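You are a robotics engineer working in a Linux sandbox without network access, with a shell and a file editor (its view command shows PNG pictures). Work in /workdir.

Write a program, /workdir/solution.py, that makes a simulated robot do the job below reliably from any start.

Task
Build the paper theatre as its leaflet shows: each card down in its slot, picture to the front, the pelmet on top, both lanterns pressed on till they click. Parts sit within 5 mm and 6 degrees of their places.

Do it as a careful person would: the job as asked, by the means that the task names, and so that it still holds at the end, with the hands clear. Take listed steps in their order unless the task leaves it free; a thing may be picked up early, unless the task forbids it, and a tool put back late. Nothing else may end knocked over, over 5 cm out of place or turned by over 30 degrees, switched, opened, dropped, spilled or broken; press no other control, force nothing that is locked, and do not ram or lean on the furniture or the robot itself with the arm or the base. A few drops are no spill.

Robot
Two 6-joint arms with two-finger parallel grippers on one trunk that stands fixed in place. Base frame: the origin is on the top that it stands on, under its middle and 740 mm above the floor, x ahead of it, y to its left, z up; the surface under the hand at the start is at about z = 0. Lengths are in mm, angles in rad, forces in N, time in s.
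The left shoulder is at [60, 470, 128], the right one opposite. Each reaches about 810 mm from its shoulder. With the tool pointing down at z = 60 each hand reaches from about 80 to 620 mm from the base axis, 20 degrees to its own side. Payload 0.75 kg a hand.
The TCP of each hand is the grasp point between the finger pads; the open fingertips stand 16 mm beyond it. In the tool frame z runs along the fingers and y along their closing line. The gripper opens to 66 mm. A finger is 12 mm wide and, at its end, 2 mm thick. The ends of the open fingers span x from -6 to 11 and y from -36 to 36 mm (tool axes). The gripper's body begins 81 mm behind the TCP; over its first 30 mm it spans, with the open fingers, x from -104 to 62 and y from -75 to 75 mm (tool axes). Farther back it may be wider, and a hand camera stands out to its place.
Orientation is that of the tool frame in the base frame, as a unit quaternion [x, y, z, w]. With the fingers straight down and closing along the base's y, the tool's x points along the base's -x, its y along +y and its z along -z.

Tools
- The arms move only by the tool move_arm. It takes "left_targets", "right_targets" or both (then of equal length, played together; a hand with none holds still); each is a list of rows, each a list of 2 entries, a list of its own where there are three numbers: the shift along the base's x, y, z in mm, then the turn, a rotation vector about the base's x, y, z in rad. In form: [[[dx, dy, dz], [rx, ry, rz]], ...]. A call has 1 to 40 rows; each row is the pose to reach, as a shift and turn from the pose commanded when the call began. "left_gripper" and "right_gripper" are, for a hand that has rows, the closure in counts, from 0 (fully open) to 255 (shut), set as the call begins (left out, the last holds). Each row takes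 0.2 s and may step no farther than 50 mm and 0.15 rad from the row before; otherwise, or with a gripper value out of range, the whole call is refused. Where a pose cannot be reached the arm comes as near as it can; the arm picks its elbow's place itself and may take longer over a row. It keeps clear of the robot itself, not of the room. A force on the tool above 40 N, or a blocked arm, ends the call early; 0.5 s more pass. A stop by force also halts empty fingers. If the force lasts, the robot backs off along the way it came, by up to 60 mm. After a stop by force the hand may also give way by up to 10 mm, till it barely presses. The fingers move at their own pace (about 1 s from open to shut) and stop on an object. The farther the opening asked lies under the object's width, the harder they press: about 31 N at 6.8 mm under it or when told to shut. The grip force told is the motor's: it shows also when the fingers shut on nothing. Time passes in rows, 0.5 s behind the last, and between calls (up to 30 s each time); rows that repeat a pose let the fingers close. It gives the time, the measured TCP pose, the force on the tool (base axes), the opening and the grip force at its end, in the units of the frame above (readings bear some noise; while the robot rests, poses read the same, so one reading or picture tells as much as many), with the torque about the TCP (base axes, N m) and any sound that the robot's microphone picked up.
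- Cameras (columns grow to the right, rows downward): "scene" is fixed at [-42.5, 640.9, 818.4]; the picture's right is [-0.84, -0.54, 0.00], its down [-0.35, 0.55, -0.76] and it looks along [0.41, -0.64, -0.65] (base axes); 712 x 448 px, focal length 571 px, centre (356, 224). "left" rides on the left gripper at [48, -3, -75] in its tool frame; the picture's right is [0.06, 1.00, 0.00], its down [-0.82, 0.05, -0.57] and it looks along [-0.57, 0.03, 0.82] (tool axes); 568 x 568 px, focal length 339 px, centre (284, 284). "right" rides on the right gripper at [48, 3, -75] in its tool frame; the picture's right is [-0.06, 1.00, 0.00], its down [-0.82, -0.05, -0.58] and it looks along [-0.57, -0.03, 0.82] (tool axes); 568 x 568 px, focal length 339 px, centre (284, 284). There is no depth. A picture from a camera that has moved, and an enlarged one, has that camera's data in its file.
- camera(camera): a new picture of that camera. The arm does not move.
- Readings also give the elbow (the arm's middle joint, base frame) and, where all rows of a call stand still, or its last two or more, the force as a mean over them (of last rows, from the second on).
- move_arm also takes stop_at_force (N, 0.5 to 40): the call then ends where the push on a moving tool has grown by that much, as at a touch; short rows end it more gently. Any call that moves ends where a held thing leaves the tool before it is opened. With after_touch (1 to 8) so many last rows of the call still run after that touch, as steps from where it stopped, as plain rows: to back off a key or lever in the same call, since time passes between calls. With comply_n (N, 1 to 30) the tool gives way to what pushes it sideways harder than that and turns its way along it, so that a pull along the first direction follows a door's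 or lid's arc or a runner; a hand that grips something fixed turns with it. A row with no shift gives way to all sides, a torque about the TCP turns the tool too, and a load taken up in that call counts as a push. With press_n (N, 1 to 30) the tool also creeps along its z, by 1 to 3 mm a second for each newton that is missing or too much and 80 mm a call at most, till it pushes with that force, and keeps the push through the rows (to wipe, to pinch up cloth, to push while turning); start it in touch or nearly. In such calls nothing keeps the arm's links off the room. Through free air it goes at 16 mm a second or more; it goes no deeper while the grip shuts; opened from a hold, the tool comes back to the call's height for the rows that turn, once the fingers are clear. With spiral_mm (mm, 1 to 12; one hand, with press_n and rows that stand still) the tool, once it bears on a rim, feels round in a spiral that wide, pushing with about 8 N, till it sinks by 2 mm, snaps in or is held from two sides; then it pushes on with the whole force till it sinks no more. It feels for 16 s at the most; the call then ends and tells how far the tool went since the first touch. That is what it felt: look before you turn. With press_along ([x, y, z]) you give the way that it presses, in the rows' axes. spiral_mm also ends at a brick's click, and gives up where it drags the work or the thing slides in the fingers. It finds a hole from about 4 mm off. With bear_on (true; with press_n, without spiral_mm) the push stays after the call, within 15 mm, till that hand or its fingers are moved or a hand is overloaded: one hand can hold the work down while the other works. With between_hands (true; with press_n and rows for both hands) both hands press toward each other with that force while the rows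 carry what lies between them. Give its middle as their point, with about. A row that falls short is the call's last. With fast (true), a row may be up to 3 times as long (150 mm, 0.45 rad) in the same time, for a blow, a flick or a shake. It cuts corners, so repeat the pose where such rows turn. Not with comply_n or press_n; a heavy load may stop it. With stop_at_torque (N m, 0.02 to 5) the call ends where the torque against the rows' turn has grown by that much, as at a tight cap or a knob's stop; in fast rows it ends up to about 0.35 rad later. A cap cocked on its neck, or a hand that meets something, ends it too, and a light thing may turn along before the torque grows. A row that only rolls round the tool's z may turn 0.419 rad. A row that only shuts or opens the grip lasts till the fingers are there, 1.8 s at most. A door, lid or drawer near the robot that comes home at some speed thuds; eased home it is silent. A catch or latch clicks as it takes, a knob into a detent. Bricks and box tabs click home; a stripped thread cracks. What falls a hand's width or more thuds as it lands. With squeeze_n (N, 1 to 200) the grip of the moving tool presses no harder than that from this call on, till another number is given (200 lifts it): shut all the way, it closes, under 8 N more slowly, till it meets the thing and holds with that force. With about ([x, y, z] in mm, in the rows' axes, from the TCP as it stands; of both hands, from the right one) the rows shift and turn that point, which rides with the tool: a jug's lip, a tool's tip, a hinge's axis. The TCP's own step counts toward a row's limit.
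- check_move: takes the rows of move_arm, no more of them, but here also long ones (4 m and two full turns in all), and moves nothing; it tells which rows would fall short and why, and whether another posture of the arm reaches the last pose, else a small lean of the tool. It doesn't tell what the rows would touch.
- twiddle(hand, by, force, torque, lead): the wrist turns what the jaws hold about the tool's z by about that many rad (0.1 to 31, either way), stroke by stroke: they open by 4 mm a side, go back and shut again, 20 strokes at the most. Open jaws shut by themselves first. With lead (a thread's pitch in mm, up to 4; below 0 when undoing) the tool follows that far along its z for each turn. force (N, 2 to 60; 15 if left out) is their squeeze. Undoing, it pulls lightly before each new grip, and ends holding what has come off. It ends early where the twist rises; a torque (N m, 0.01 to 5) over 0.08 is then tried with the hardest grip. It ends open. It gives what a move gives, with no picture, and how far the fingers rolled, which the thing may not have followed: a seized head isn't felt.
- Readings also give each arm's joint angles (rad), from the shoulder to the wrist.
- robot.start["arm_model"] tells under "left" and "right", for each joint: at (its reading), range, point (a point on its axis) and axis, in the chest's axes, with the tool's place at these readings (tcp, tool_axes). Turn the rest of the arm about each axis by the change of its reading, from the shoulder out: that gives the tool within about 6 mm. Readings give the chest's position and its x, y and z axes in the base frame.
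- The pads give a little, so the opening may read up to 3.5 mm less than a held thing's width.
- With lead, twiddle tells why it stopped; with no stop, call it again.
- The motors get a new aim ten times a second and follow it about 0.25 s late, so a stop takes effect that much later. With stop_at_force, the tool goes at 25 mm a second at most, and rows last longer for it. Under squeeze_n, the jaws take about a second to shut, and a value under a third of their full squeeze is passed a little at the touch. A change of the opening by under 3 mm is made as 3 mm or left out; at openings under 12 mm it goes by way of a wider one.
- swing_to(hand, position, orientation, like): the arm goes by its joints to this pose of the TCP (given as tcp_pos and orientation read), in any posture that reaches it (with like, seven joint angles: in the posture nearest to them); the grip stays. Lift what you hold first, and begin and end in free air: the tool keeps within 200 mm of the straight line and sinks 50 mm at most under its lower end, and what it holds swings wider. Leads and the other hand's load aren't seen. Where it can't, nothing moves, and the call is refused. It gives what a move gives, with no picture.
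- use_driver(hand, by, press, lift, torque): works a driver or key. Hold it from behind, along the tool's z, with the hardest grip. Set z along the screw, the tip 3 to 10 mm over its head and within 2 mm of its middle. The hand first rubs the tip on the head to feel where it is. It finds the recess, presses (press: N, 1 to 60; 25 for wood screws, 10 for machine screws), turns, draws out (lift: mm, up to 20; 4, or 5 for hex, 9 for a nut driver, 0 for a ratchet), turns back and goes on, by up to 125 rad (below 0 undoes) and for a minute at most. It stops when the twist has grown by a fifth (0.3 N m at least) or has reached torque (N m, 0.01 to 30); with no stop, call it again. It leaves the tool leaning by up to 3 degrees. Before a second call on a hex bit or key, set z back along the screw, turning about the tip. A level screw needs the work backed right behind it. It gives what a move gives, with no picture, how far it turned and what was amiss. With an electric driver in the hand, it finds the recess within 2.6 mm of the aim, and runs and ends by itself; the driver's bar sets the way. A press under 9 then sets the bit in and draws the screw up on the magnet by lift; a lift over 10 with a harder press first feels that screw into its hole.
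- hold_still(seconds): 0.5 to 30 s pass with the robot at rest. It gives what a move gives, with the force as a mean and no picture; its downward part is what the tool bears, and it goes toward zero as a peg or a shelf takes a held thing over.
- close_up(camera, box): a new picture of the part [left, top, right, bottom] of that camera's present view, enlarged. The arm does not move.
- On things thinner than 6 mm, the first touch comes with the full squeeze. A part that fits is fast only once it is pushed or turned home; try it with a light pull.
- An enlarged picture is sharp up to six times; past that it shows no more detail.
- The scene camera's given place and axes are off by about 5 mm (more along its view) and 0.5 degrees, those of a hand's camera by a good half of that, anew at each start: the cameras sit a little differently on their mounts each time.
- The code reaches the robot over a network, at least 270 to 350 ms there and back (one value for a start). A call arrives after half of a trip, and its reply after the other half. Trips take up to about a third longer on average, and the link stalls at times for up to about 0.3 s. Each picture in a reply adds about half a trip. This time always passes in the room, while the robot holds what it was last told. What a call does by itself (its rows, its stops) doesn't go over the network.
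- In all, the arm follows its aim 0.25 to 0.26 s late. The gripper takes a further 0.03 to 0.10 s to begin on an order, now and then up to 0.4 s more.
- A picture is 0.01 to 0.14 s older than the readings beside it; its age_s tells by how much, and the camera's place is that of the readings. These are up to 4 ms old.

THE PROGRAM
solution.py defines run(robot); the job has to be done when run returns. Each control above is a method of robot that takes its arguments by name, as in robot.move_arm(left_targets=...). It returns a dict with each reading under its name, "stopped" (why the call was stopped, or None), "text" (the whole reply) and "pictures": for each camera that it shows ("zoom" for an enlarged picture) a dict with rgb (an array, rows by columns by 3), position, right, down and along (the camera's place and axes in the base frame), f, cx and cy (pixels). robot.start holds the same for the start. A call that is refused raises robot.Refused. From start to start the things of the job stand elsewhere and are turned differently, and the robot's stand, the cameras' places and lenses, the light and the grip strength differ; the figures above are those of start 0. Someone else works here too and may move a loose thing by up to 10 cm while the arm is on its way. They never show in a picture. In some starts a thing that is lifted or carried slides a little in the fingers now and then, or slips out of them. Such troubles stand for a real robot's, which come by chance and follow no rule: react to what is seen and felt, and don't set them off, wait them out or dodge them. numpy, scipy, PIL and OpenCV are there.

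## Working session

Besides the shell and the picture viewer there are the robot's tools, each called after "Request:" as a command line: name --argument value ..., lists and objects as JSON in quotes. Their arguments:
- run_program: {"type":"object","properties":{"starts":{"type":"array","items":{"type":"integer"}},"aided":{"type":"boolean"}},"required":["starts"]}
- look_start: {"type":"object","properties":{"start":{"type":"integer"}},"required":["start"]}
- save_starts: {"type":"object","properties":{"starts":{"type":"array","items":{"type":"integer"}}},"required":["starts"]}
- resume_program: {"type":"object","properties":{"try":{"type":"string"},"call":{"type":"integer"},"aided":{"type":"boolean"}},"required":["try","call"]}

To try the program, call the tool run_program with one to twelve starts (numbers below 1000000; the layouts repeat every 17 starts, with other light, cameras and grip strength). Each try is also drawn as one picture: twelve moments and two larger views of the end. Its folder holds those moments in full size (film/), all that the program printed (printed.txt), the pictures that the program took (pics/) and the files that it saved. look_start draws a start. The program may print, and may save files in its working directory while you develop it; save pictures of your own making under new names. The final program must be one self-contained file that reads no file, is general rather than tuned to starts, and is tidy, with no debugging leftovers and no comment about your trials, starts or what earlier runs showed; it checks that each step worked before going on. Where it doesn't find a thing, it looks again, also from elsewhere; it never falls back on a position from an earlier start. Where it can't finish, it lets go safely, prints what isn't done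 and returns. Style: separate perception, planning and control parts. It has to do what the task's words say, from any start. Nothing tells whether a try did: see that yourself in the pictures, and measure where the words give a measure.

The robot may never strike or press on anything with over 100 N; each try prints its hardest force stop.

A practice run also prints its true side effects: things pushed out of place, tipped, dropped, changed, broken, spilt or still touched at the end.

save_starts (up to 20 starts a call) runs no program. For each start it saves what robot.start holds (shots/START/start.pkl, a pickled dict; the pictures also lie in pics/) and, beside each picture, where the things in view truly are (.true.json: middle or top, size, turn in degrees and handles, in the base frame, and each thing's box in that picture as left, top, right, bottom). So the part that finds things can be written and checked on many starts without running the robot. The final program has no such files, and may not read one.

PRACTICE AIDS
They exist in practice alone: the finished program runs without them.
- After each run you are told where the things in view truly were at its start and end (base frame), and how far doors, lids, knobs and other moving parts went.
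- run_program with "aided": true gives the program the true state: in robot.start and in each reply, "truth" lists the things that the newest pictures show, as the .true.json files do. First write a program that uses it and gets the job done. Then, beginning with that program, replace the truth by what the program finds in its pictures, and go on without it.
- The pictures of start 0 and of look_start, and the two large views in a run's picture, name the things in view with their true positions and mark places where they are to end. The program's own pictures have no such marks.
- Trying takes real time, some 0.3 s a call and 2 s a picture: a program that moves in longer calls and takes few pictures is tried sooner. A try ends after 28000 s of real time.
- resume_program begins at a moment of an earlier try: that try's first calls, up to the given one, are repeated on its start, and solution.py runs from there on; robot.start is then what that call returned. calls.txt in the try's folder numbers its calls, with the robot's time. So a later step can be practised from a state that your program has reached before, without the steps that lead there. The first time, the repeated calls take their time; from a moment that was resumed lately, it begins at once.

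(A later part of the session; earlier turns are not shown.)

```bash
cd /workdir && ls -la src dev && wc -l src/*.py && cat src/0_head.py src/a_geometry.py src/b_chain.py
```

```text
dev:
total 42096
drwxr-xr-x 4 agent agent     4096 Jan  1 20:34 .
drwxr-xr-x 9 agent agent     4096 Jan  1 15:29 ..
-rw-r--r-- 1 agent agent     1703 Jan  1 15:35 an2.py
-rw-r--r-- 1 agent agent      717 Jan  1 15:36 an3.py
-rw-r--r-- 1 agent agent     1910 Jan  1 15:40 an4.py
-rw-r--r-- 1 agent agent      850 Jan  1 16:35 build.py
-rw-r--r-- 1 agent agent    72143 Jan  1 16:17 c1.pkl
-rw-r--r-- 1 agent agent     2196 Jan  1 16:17 c1.py
-rw-r--r-- 1 agent agent     1723 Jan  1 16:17 c2.py
-rw-r--r-- 1 agent agent     1158 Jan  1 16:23 c3.py
-rw-r--r-- 1 agent agent   163424 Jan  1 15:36 cal.pkl
-rw-r--r-- 1 agent agent     2088 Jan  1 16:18 cal12.py
-rw-r--r-- 1 agent agent     2770 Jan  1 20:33 devtail.py
-rw-r--r-- 1 agent agent     1217 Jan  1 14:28 e1.py
-rw-r--r-- 1 agent agent     1303 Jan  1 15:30 e2.py
-rw-r--r-- 1 agent agent     1120 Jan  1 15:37 e3.py
-rw-r--r-- 1 agent agent     1773 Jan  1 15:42 e4.py
-rw-r--r-- 1 agent agent     1370 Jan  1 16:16 f1.py
-rw-r--r-- 1 agent agent     2494 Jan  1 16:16 f2.py
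-rw-r--r-- 1 agent agent     1815 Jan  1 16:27 fake.py
-rw-r--r-- 1 agent agent     2401 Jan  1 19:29 fake2.py
-rw-r--r-- 1 agent agent 42598007 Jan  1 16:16 fing.pkl
-rw-r--r-- 1 agent agent     3058 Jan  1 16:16 fing2.pkl
-rw-r--r-- 1 agent agent     4277 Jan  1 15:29 fit0.py
-rw-r--r-- 1 agent agent     1272 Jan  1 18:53 k1.py
-rw-r--r-- 1 agent agent      255 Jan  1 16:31 lg.py
-rw-r--r-- 1 agent agent     1819 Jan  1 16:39 lib.py
-rw-r--r-- 1 agent agent      851 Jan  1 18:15 m1.py
-rw-r--r-- 1 agent agent     1595 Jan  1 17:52 m2.py
-rw-r--r-- 1 agent agent      856 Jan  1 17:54 m3.py
-rw-r--r-- 1 agent agent      965 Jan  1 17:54 m4.py
-rw-r--r-- 1 agent agent     1128 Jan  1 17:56 m5.py
-rw-r--r-- 1 agent agent     1520 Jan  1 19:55 p1.py
-rw-r--r-- 1 agent agent     1130 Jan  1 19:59 p2.py
-rw-r--r-- 1 agent agent      797 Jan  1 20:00 p3.py
-rw-r--r-- 1 agent agent     1427 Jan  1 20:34 p4.py
-rw-r--r-- 1 agent agent      697 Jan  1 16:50 pv.py
-rw-r--r-- 1 agent agent      501 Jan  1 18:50 q1.py
-rw-r--r-- 1 agent agent      546 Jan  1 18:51 q2.py
-rw-r--r-- 1 agent agent      393 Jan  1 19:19 q3.py
-rw-r--r-- 1 agent agent      825 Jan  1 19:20 q4.py
-rw-r--r-- 1 agent agent     1313 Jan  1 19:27 q5.py
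-rw-r--r-- 1 agent agent      583 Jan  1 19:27 q6.py
-rw-r--r-- 1 agent agent      791 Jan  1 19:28 q7.py
-rw-r--r-- 1 agent agent      819 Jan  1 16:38 r1.py
-rw-r--r-- 1 agent agent      934 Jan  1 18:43 r2.py
-rw-r--r-- 1 agent agent      918 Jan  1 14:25 sheet.py
-rw-r--r-- 1 agent agent      406 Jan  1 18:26 sm.py
drwxr-xr-x 2 agent agent     4096 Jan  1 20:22 src_024
drwxr-xr-x 2 agent agent     4096 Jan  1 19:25 src_v1
-rw-r--r-- 1 agent agent     1320 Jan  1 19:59 t1.py
-rw-r--r-- 1 agent agent      950 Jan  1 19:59 t2.py
-rw-r--r-- 1 agent agent      584 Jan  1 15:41 t3.py
-rw-r--r-- 1 agent agent      388 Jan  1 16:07 t4.py
-rw-r--r-- 1 agent agent     1043 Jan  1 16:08 t5.py
-rw-r--r-- 1 agent agent     1856 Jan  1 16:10 t6.py
-rw-r--r-- 1 agent agent      781 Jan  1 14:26 tile.py
-rw-r--r-- 1 agent agent     1026 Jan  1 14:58 util.py
-rw-r--r-- 1 agent agent     1276 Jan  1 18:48 x1.py
-rw-r--r-- 1 agent agent     3733 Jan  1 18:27 x2.py
-rw-r--r-- 1 agent agent     3502 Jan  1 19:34 x3.py
-rw-r--r-- 1 agent agent     2394 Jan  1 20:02 x4.py
-rw-r--r-- 1 agent agent      702 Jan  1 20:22 x5.py
-rw-r--r-- 1 agent agent     2527 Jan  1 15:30 xarm.py
-rw-r--r-- 1 agent agent     2076 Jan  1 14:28 xbase.py
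-rw-r--r-- 1 agent agent     6278 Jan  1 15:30 xhead.py
-rw-r--r-- 1 agent agent     3096 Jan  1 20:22 xx.py

src:
total 132
drwxr-xr-x 2 agent agent  4096 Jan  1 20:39 .
drwxr-xr-x 9 agent agent  4096 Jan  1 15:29 ..
-rw-r--r-- 1 agent agent   362 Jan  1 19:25 0_head.py
-rw-r--r-- 1 agent agent  1699 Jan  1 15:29 a_geometry.py
-rw-r--r-- 1 agent agent  1969 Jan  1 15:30 b_chain.py
-rw-r--r-- 1 agent agent  3199 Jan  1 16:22 c_solid.py
-rw-r--r-- 1 agent agent  9125 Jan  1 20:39 d_kit.py
-rw-r--r-- 1 agent agent  8634 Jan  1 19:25 e_vision.py
-rw-r--r-- 1 agent agent 10498 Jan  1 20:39 f_percept.py
-rw-r--r-- 1 agent agent  5756 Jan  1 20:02 f_percept2.py
-rw-r--r-- 1 agent agent 15976 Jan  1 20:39 g_plan.py
-rw-r--r-- 1 agent agent  9892 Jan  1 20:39 h_control.py
-rw-r--r-- 1 agent agent  6831 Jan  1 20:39 i_crew.py
-rw-r--r-- 1 agent agent 18910 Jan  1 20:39 j_job.py
-rw-r--r-- 1 agent agent  4926 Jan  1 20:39 k_build.py
   11 src/0_head.py
   56 src/a_geometry.py
   41 src/b_chain.py
   74 src/c_solid.py
  183 src/d_kit.py
  160 src/e_vision.py
  212 src/f_percept.py
  106 src/f_percept2.py
  307 src/g_plan.py
  194 src/h_control.py
  141 src/i_crew.py
  416 src/j_job.py
  107 src/k_build.py
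 2008 total
"""Builds the paper theatre: lanterns, cards and pelmet, in the order of its leaflet."""
import functools
import itertools
from dataclasses import dataclass

import cv2
import numpy as np
from scipy.optimize import least_squares, minimize
from scipy.spatial import ConvexHull
from scipy.spatial.distance import cdist
from scipy.spatial.transform import Rotation
# ======================================================================================================
# Geometry: poses are 4 x 4 matrices, lengths in mm, angles in rad
# ======================================================================================================

X, Y, Z = np.eye(3)


def turn(rotvec):
    return cv2.Rodrigues(np.asarray(rotvec, float))[0]


def rotvec_of(rotation):
    return Rotation.from_matrix(rotation).as_rotvec()


def pose(position=(0, 0, 0), rotation=np.eye(3)):
    matrix = np.eye(4)
    matrix[:3, :3], matrix[:3, 3] = rotation, position
    return matrix


def twist(six):
    """The pose given by a shift and a rotation vector."""
    return pose(six[:3], turn(six[3:]))


def inverse(matrix):
    return pose(-matrix[:3, :3].T @ matrix[:3, 3], matrix[:3, :3].T)


def apply(matrix, points):
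    return np.asarray(points, float) @ matrix[:3, :3].T + matrix[:3, 3]


def nudged(matrix, six):
    """The pose shifted along, and turned about, the outer frame's axes."""
    return pose(matrix[:3, 3] + six[:3], turn(six[3:]) @ matrix[:3, :3])


def shifted(matrix, shift):
    return pose(matrix[:3, 3] + shift, matrix[:3, :3])


def gap(start, end):
    """The nudge that leads from one pose to another."""
    return np.r_[end[:3, 3] - start[:3, 3], rotvec_of(end[:3, :3] @ start[:3, :3].T)]


def unit(vectors):
    vectors = np.asarray(vectors, float)
    return vectors / np.maximum(np.linalg.norm(vectors, axis=-1, keepdims=True), 1e-9)


def spread(shift, angle_deg):
    """Six standard deviations: of a shift in mm and of a turn in degrees."""
    return np.r_[np.broadcast_to(shift, 3), np.radians(np.broadcast_to(angle_deg, 3))].astype(float)
class Chain:
    """The kinematics of one arm, as its motors read it."""

    def __init__(self, model, chest):
        moving = [i for i, axis in enumerate(model['axis']) if np.any(axis)]
        self.moving = moving
        self.rest = np.array(model['at'])[moving]
        self.limits = np.array(model['range'])[moving]
        self.points = apply(chest, np.array(model['point'])[moving])
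        self.axes = unit(np.array(model['axis'])[moving]) @ chest[:3, :3].T
        self.home = chest @ pose(model['tcp'], Rotation.from_matrix(np.array(model['tool_axes']).T).as_matrix())

    def walk(self, joints):
        """The tool's pose, and each joint's place and axis."""
        carry, points, axes = np.eye(4), [], []
        for point, axis, angle in zip(self.points, self.axes, joints - self.rest):
            points.append(apply(carry, point))
            axes.append(carry[:3, :3] @ axis)
            rotation = turn(axis * angle)
            carry = carry @ pose(point - rotation @ point, rotation)
        return carry @ self.home, np.array(points), np.array(axes)

    def forward(self, joints):
        return self.walk(joints)[0]

    def jacobian(self, joints):
        tool, points, axes = self.walk(joints)
        return tool, np.c_[np.cross(axes, tool[:3, 3] - points), axes].T

    def solve(self, target, seed):
        """The joint angles near the seed that reach the target, or None."""
        joints, scale = np.array(seed, float), np.r_[1, 1, 1, 200, 200, 200]
        for _ in range(40):
            tool, jacobian = self.jacobian(joints)
            error, jacobian = gap(tool, target) * scale, jacobian * scale[:, None]
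            if np.abs(error).max() < 0.01:
                return joints
            step = np.linalg.solve(jacobian.T @ jacobian + np.eye(6), jacobian.T @ error)
            step *= min(1.0, 0.3 / np.abs(step).max())
            joints = np.clip(joints + step, self.limits[:, 0], self.limits[:, 1])
        return None
```

```bash
cd /workdir && cat src/c_solid.py src/d_kit.py
```

```text
@dataclass
class Solid:
    """A convex body."""
    planes: np.ndarray
    corners: np.ndarray

    @staticmethod
    def round(points):
        hull = ConvexHull(np.asarray(points, float))
        return Solid(np.unique(hull.equations.round(3), axis=0), hull.points[hull.vertices])

    def moved(self, matrix):
        return Solid(self.planes @ inverse(matrix), apply(matrix, self.corners))

    def skin(self, step):
        """Points along the body's edges and across its faces."""
        pairs = {tuple(sorted(pair)) for face in ConvexHull(self.corners).simplices
                 for pair in itertools.combinations(face, 2)}
        points = np.r_[self.corners, Edges.of([self.corners[list(pair)] for pair in pairs], step).points]
        return points[np.unique((points / step).round(), axis=0, return_index=True)[1]]

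    def distance(self, points, limit):
        """How far the nearest of the points is, up to the limit."""
        near = points[((points > self.corners.min(0) - limit) & (points < self.corners.max(0) + limit)).all(1)]
        return (near @ self.planes[:, :3].T + self.planes[:, 3]).max(1).min(initial=limit)

    def hides(self, eye, points, margin):
        """Whether the body, grown by the margin, stands between the eye and each point."""
        room = margin - self.planes[:, :3] @ eye - self.planes[:, 3]
        rate = (points - eye) @ self.planes[:, :3].T
        crossing = room / np.where(np.abs(rate) < 1e-9, 1e-9, rate)
        enters = np.where(rate < 0, crossing, 0).max(1)
        leaves = np.where(rate >= 0, crossing, 1).min(1)
        return np.maximum(enters, 0) < np.minimum(leaves, 1)


def box(x, y, z):
    return np.array(list(itertools.product(x, y, z)), float)


@dataclass
class Edges:
    """Points on edges, with the edges' directions. Seen from outside, the darker side lies to the left."""
    points: np.ndarray
    along: np.ndarray
    floor: np.ndarray

    @staticmethod
    def of(lines, step, floor=0.0):
        """Samples polylines. The floor is the share of the bright side's tone under which all counts as dark."""
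        points, along = [], []
        for line in lines:
            line = np.asarray(line, float)
            for start, end in zip(line, line[1:]):
                count = max(1, round(np.linalg.norm(end - start) / step))
                points += [start + (end - start) * (i + 0.5) / count for i in range(count)]
                along += [unit(end - start)] * count
        return Edges(np.array(points), np.array(along), np.full(len(points), floor))

    def __add__(self, other):
        return Edges(np.r_[self.points, other.points], np.r_[self.along, other.along], np.r_[self.floor, other.floor])

    def __getitem__(self, chosen):
        return Edges(self.points[chosen], self.along[chosen], self.floor[chosen])

    def __len__(self):
        return len(self.points)

    def seen_from(self, eye, solids, margin=1.5):
        hidden = [solid.hides(eye, self.points, margin) for solid in solids]
        return ~np.any(hidden, axis=0) if hidden else np.ones(len(self), bool)

    def moved(self, matrix):
        return Edges(apply(matrix, self.points), self.along @ matrix[:3, :3].T, self.floor)
# ======================================================================================================
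# The kit and the hand. A card's frame lies at the middle of its shoulders, with its picture toward -x.
# Outlines are given as (right, up) on the picture; a board's frame lies at the middle of its top.
# ======================================================================================================

TAB_DEPTH = 12.0
STAGE_TOP, RACK_TOP = 22.0, 16.0


def on_face(line, x):
    return np.array([(x, -right, up) for right, up in line], float)


def closed(line):
    return line + line[:1]


def symmetric(right_half):
    return closed(right_half + [(-right, up) for right, up in right_half[::-1]])


def grass(half_width):
    return [(half_width, 0), (half_width, 3), (half_width - 4, 5.2)]


def star(right, up, radius):
    angles = np.arange(11) * np.pi / 5
    return list([right, up] + np.c_[np.sin(angles), np.cos(angles)] * radius * np.resize([1, 0.42], (11, 1)))


def ring(radius, height):
    angles = np.arange(32) * np.pi / 16
    return np.c_[radius * np.cos(angles), radius * np.sin(angles), np.full(32, height)]


class Card:
    """A kind of card: its painted outlines, the length of its tab and where fingertips may take it."""
    foot, depth = -Z * TAB_DEPTH, TAB_DEPTH    # its lowest point, and how far that goes in
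    tilts, yaws = np.radians(range(0, 49, 8)), [0.0]

    def __init__(self, name, paint, tab, grips, thickness=3.0, green=False):
        self.name, self.tab, self.grips, self.thickness = name, tab, on_face(grips, 0), thickness
        self.green = green    # whether its outlines show best in the green of a picture
        self.opening = thickness + (11 if grips[0][1] < 90 and thickness < 5 else 20)
        outline = np.vstack(paint)
        self.height = outline[:, 1].max()
        self.edges = Edges.of([on_face(line, -self.thickness / 2) for line in paint], np.ptp(outline, axis=0).sum() / 70)
        faces = np.r_[on_face(outline, -self.thickness / 2), on_face(outline, self.thickness / 2)]
        self.solid = Solid.round(faces)
        self.skin = np.r_[self.solid.skin(8), box([0], [-tab / 2, 0, tab / 2], [-TAB_DEPTH])]
        tab_line = [(-tab / 2, 0), (-tab / 2, -TAB_DEPTH), (tab / 2, -TAB_DEPTH), (tab / 2, 0)]
        self.border = Edges.of([on_face(line, 0) for line in (paint[0], tab_line)], 0.5).points


FLOWER_BED = Card('flower bed', [symmetric([
    (56, 0), (56, 11), (53.6, 15.7), (48, 17.8), (42.7, 16), (39.5, 18.8), (36, 19.7), (32.5, 18.8), (29.4, 16.1),
    (24, 17.8), (18.6, 16.1), (15.5, 18.8), (12, 19.7), (8.5, 18.8), (5.4, 16.1), (1.5, 17.6)])],
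    90, [(0, 7), (-24, 7), (24, 7)])
GOOSE = Card('goose', [
    [(-5, 5.8), (-12, 5.2), (-16, 3), (-16, 0)] + grass(16) + [(3, 5.9), (2.9, 11.6), (5, 12.4), (9.7, 15.6), (12.1, 21),
     (12.6, 27), (11.6, 34), (11.3, 41), (11.9, 45), (18.4, 46.4), (13.2, 48.9), (11.7, 51.4), (8.8, 52.4), (5.3, 50.7),
     (3.2, 47), (3.4, 38), (3, 30.6), (1.4, 27.8), (-4, 26.6), (-12, 26.3), (-18.6, 27.1), (-16.3, 20.4), (-12.2, 15.1),
     (-4.9, 11.6), (-5, 5.8)],
    closed([(-13, 23.6), (-9, 18.5), (-4, 16.3), (0, 16), (3.5, 18), (5, 21.3), (2, 23.5), (-4, 24.7)]),
    [(1.1, 11.3), (1.1, 5.9), (-3.1, 5.9), (-3.1, 11.3)]],
    24, [(7.5, 30)])
OWL = Card('owl', [symmetric(grass(16) + [
    (6.1, 5.7), (6.1, 9.4), (10, 12.5), (12.6, 17.2), (14.5, 15.9), (17.5, 16), (19.2, 19.5), (18.7, 24), (16.3, 29),
    (12.8, 31.2), (10.8, 35.2), (6.8, 39.2), (1.1, 53.3), (2.4, 55.5), (1.2, 57.7)])],
    26, [(0, 32)])
CAKE = Card('cake', [symmetric([
    (13, 0), (13, 3), (3, 3), (3, 11.8), (20, 11.8), (20, 15), (17, 15), (17, 29.7), (12, 29.7), (12, 42.7),
    (7.5, 42.7), (7.5, 52.7), (1.3, 52.7), (1.3, 62), (2, 65.5), (0.7, 68.5)])],
    20, [(0, 38)])
HILLS = Card('hills', [closed([
    (-84, 0), (84, 0), (84, 38.7), (73, 42.2), (60, 44.8), (45, 45.8), (30, 44.7), (16, 41.5), (4, 37), (-6, 44),
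    (-17, 49.3), (-30, 52.8), (-42, 53.7), (-56, 52.5), (-70, 48.2), (-84, 40)])],
    130, [(-40, 36), (42, 30), (-60, 34), (62, 28)])
FIR = Card('fir tree', [symmetric(grass(16.2) + [
    (3, 6), (3, 15.3), (22.6, 16.8), (11.2, 34.2), (19.2, 35), (9.9, 51.5), (15.2, 52.2), (7.8, 67.8), (10.7, 68.3),
    (0.1, 99.8)])],
    28, [(0, 72)])
BLOSSOM = Card('blossom tree', [closed([(-4.7, 5.9), (-10.2, 5.2), (-14.2, 3), (-14.2, 0)] + grass(14.2) + [
    (4.7, 5.9), (3.2, 20), (3.1, 50.4), (9.3, 50), (14.3, 51.8), (17.8, 57), (17.8, 62.7), (14.7, 68.3), (14.2, 76),
    (15.8, 79.5), (16.2, 85.2), (13, 90.4), (7.4, 93.3), (2.4, 92.5), (-1.9, 89.9), (-7.6, 90), (-11.9, 88.8),
    (-15.9, 85.2), (-16.9, 79.5), (-15.2, 74), (-14.9, 67), (-17.8, 60.8), (-17.6, 55.2), (-14.4, 50.2), (-8.8, 48),
    (-3.1, 49), (-3.2, 20)])],
    22, [(0, 74), (0, 80)])
SKY = Card('night sky', [symmetric([(84, 0), (84, 111), (82, 116), (77, 118)])], 150, [(0, 98), (-45, 98), (45, 98)])
DRAPE = [(-11.2, 0), (11.2, 0), (9.5, 12), (7, 25), (3, 36), (2.4, 40), (2.7, 44), (5.5, 51), (13, 66), (20, 84),
         (24.5, 98), (26.6, 109), (26.8, 122), (-11.2, 122)]
LEFT_CURTAIN = Card('left curtain', [closed(DRAPE)], 18, [(5, 102)])
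RIGHT_CURTAIN = Card('right curtain', [closed([(-right, up) for right, up in DRAPE[::-1]])], 18, [(-5, 102)])
PELMET = Card('pelmet', [
    symmetric([(100, -9.4), (100, 14), (43, 14), (38, 20.3), (30, 25), (20, 28), (8, 29.8)]),
    [(100, 9.8), (-100, 9.8)], [(-100, 12.4), (100, 12.4)], star(22, 17, 3.5), star(-22, 17, 3.5)],
    200, [(0, 8)], 11.0, green=True)
PELMET_SLOT, PELMET_PLACE = (-35, 0, 0), (-60, 0, LEFT_CURTAIN.height)
CURTAIN_SPAN = 156.0    # between the middles of the curtains' tops


class Lantern:
    """Its frame lies at the middle of its base, with z toward its cap."""
    name, thickness, opening, height = 'lantern', 16.0, 28.0, 21.0
    foot, depth = np.zeros(3), 8.0
    grips, tilts, yaws = [Z * 5.0], [0.0], np.radians(range(0, 360, 30))
    body = np.r_[ring(8, 0), ring(8, 14.1)]
    cap = [np.r_[ring(8, 14.1), ring(3.6, 18.5)], np.r_[ring(3.6, 18.5), ring(2, 21)]]
    solid = Solid.round(np.r_[body[::4], cap[1][32::4]])
    skin, edges = solid.corners, Edges.of([ring(9, 2), ring(9, 12)], 2)


LANTERN = Lantern()

# The leaflet's cards in its order: the kind, its rack and its slot there, and its slot on the stage.
CARD_STEPS = [
    (FLOWER_BED, 0, (-85, 0), (-36, 0)),
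    (GOOSE, 0, (-35, -70), (-12, 25)),
    (OWL, 0, (-35, 70), (-12, -25)),
    (CAKE, 0, (-35, 0), (12, 0)),
    (HILLS, 0, (20, 0), (36, 0)),
    (FIR, 1, (20, 0), (12, 50)),
    (FIR, 1, (85, -75), (12, -50)),
    (BLOSSOM, 1, (20, 70), (-12, 70)),
    (BLOSSOM, 1, (20, -70), (-12, -70)),
    (SKY, 0, (85, 0), (60, 0)),
    (LEFT_CURTAIN, 1, (85, 5), (-60, 83)),
    (RIGHT_CURTAIN, 1, (85, 75), (-60, -83)),
]
PEGS, PEG_RADIUS = [(-60, 34), (-60, -34)], 3.0


def slot_rim(card, x, y):
    half = card.tab / 2
    sides = [[(x + sign * 2.9, y - sign * half, 0), (x + sign * 2.9, y + sign * half, 0)] for sign in (1, -1)]
    ends = [[(x + sign * across, y + sign * (half + 1.8), 0) for across in (1.5, -1.5)] for sign in (1, -1)]
    return Edges.of(sides, 6, floor=0.55) + Edges.of(ends, 1.5, floor=0.55)


class Board:
    """The stage or a rack."""

    def __init__(self, name, depth, width, height):
        self.name, self.height = name, height
        x, y = depth / 2, width / 2
        self.rim = Edges.of([closed([(-x, -y, 0), (-x, y, 0), (x, y, 0), (x, -y, 0)])], 7)
        self.solid = Solid.round(box([-x, x], [-y, y], [-height, 0]))


STAGE = Board('stage', 150, 206, STAGE_TOP)
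SLOT_RIMS = functools.reduce(Edges.__add__, [slot_rim(card, *slot) for card, _, _, slot in CARD_STEPS])
RACK = Board('rack', 200, 210, RACK_TOP)

# The hand, in the tool's frame. A finger's y is counted from its place at the opening.
FINGERTIP = np.array([2.6, -0.6, 16])
FINGER_LINES = [[(13.4, 13.6, -12), (7.9, 2.5, 14.5)], [(6, 0.05, 16), (-1.5, 0.05, 15.8)],
                [(-2.83, 0.21, 14), (-22.4, 5.62, -40)]]
FINGER = Solid.round(np.r_[box([-2.3, 7.6], [0, 2], [16]), box([-23, 21], [5.6, 25], [-40]),
                           box([-28, 28], [7, 26], [-52]), box([-22, 22], [8, 26], [-74])])
HAND_BODY = [Solid.round(box(*sides)) for sides in (
    ([-26, 24], [-77, 77], [-100, -74]), ([-112, -35], [-30, 30], [-142, -97]), ([-40, 36], [-36, 36], [-230, -100]))]
HAND_CAMERA = Solid.round(box([20, 64], [-14, 14], [-94, -72]))
FINGER_SKIN = FINGER.skin(5)
BODY_SKIN = np.vstack([solid.skin(12) for solid in HAND_BODY + [HAND_CAMERA]])
MIRROR = np.diag([1.0, -1, 1, 1])


def finger_edges(opening):
    lines = [np.array(line) + Y * opening / 2 for line in FINGER_LINES]
    return Edges.of(lines + [apply(MIRROR, line[::-1]) for line in lines], 2)


def finger_solids(tool, opening):
    return [FINGER.moved(tool @ side @ pose(Y * opening / 2)) for side in (np.eye(4), MIRROR)]


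def hand_solids(tool, opening):
    return finger_solids(tool, opening) + [solid.moved(tool) for solid in HAND_BODY + [HAND_CAMERA]]


def hand_skin(opening):
    finger = FINGER_SKIN + Y * opening / 2
    return np.r_[finger, apply(MIRROR, finger), BODY_SKIN]
```

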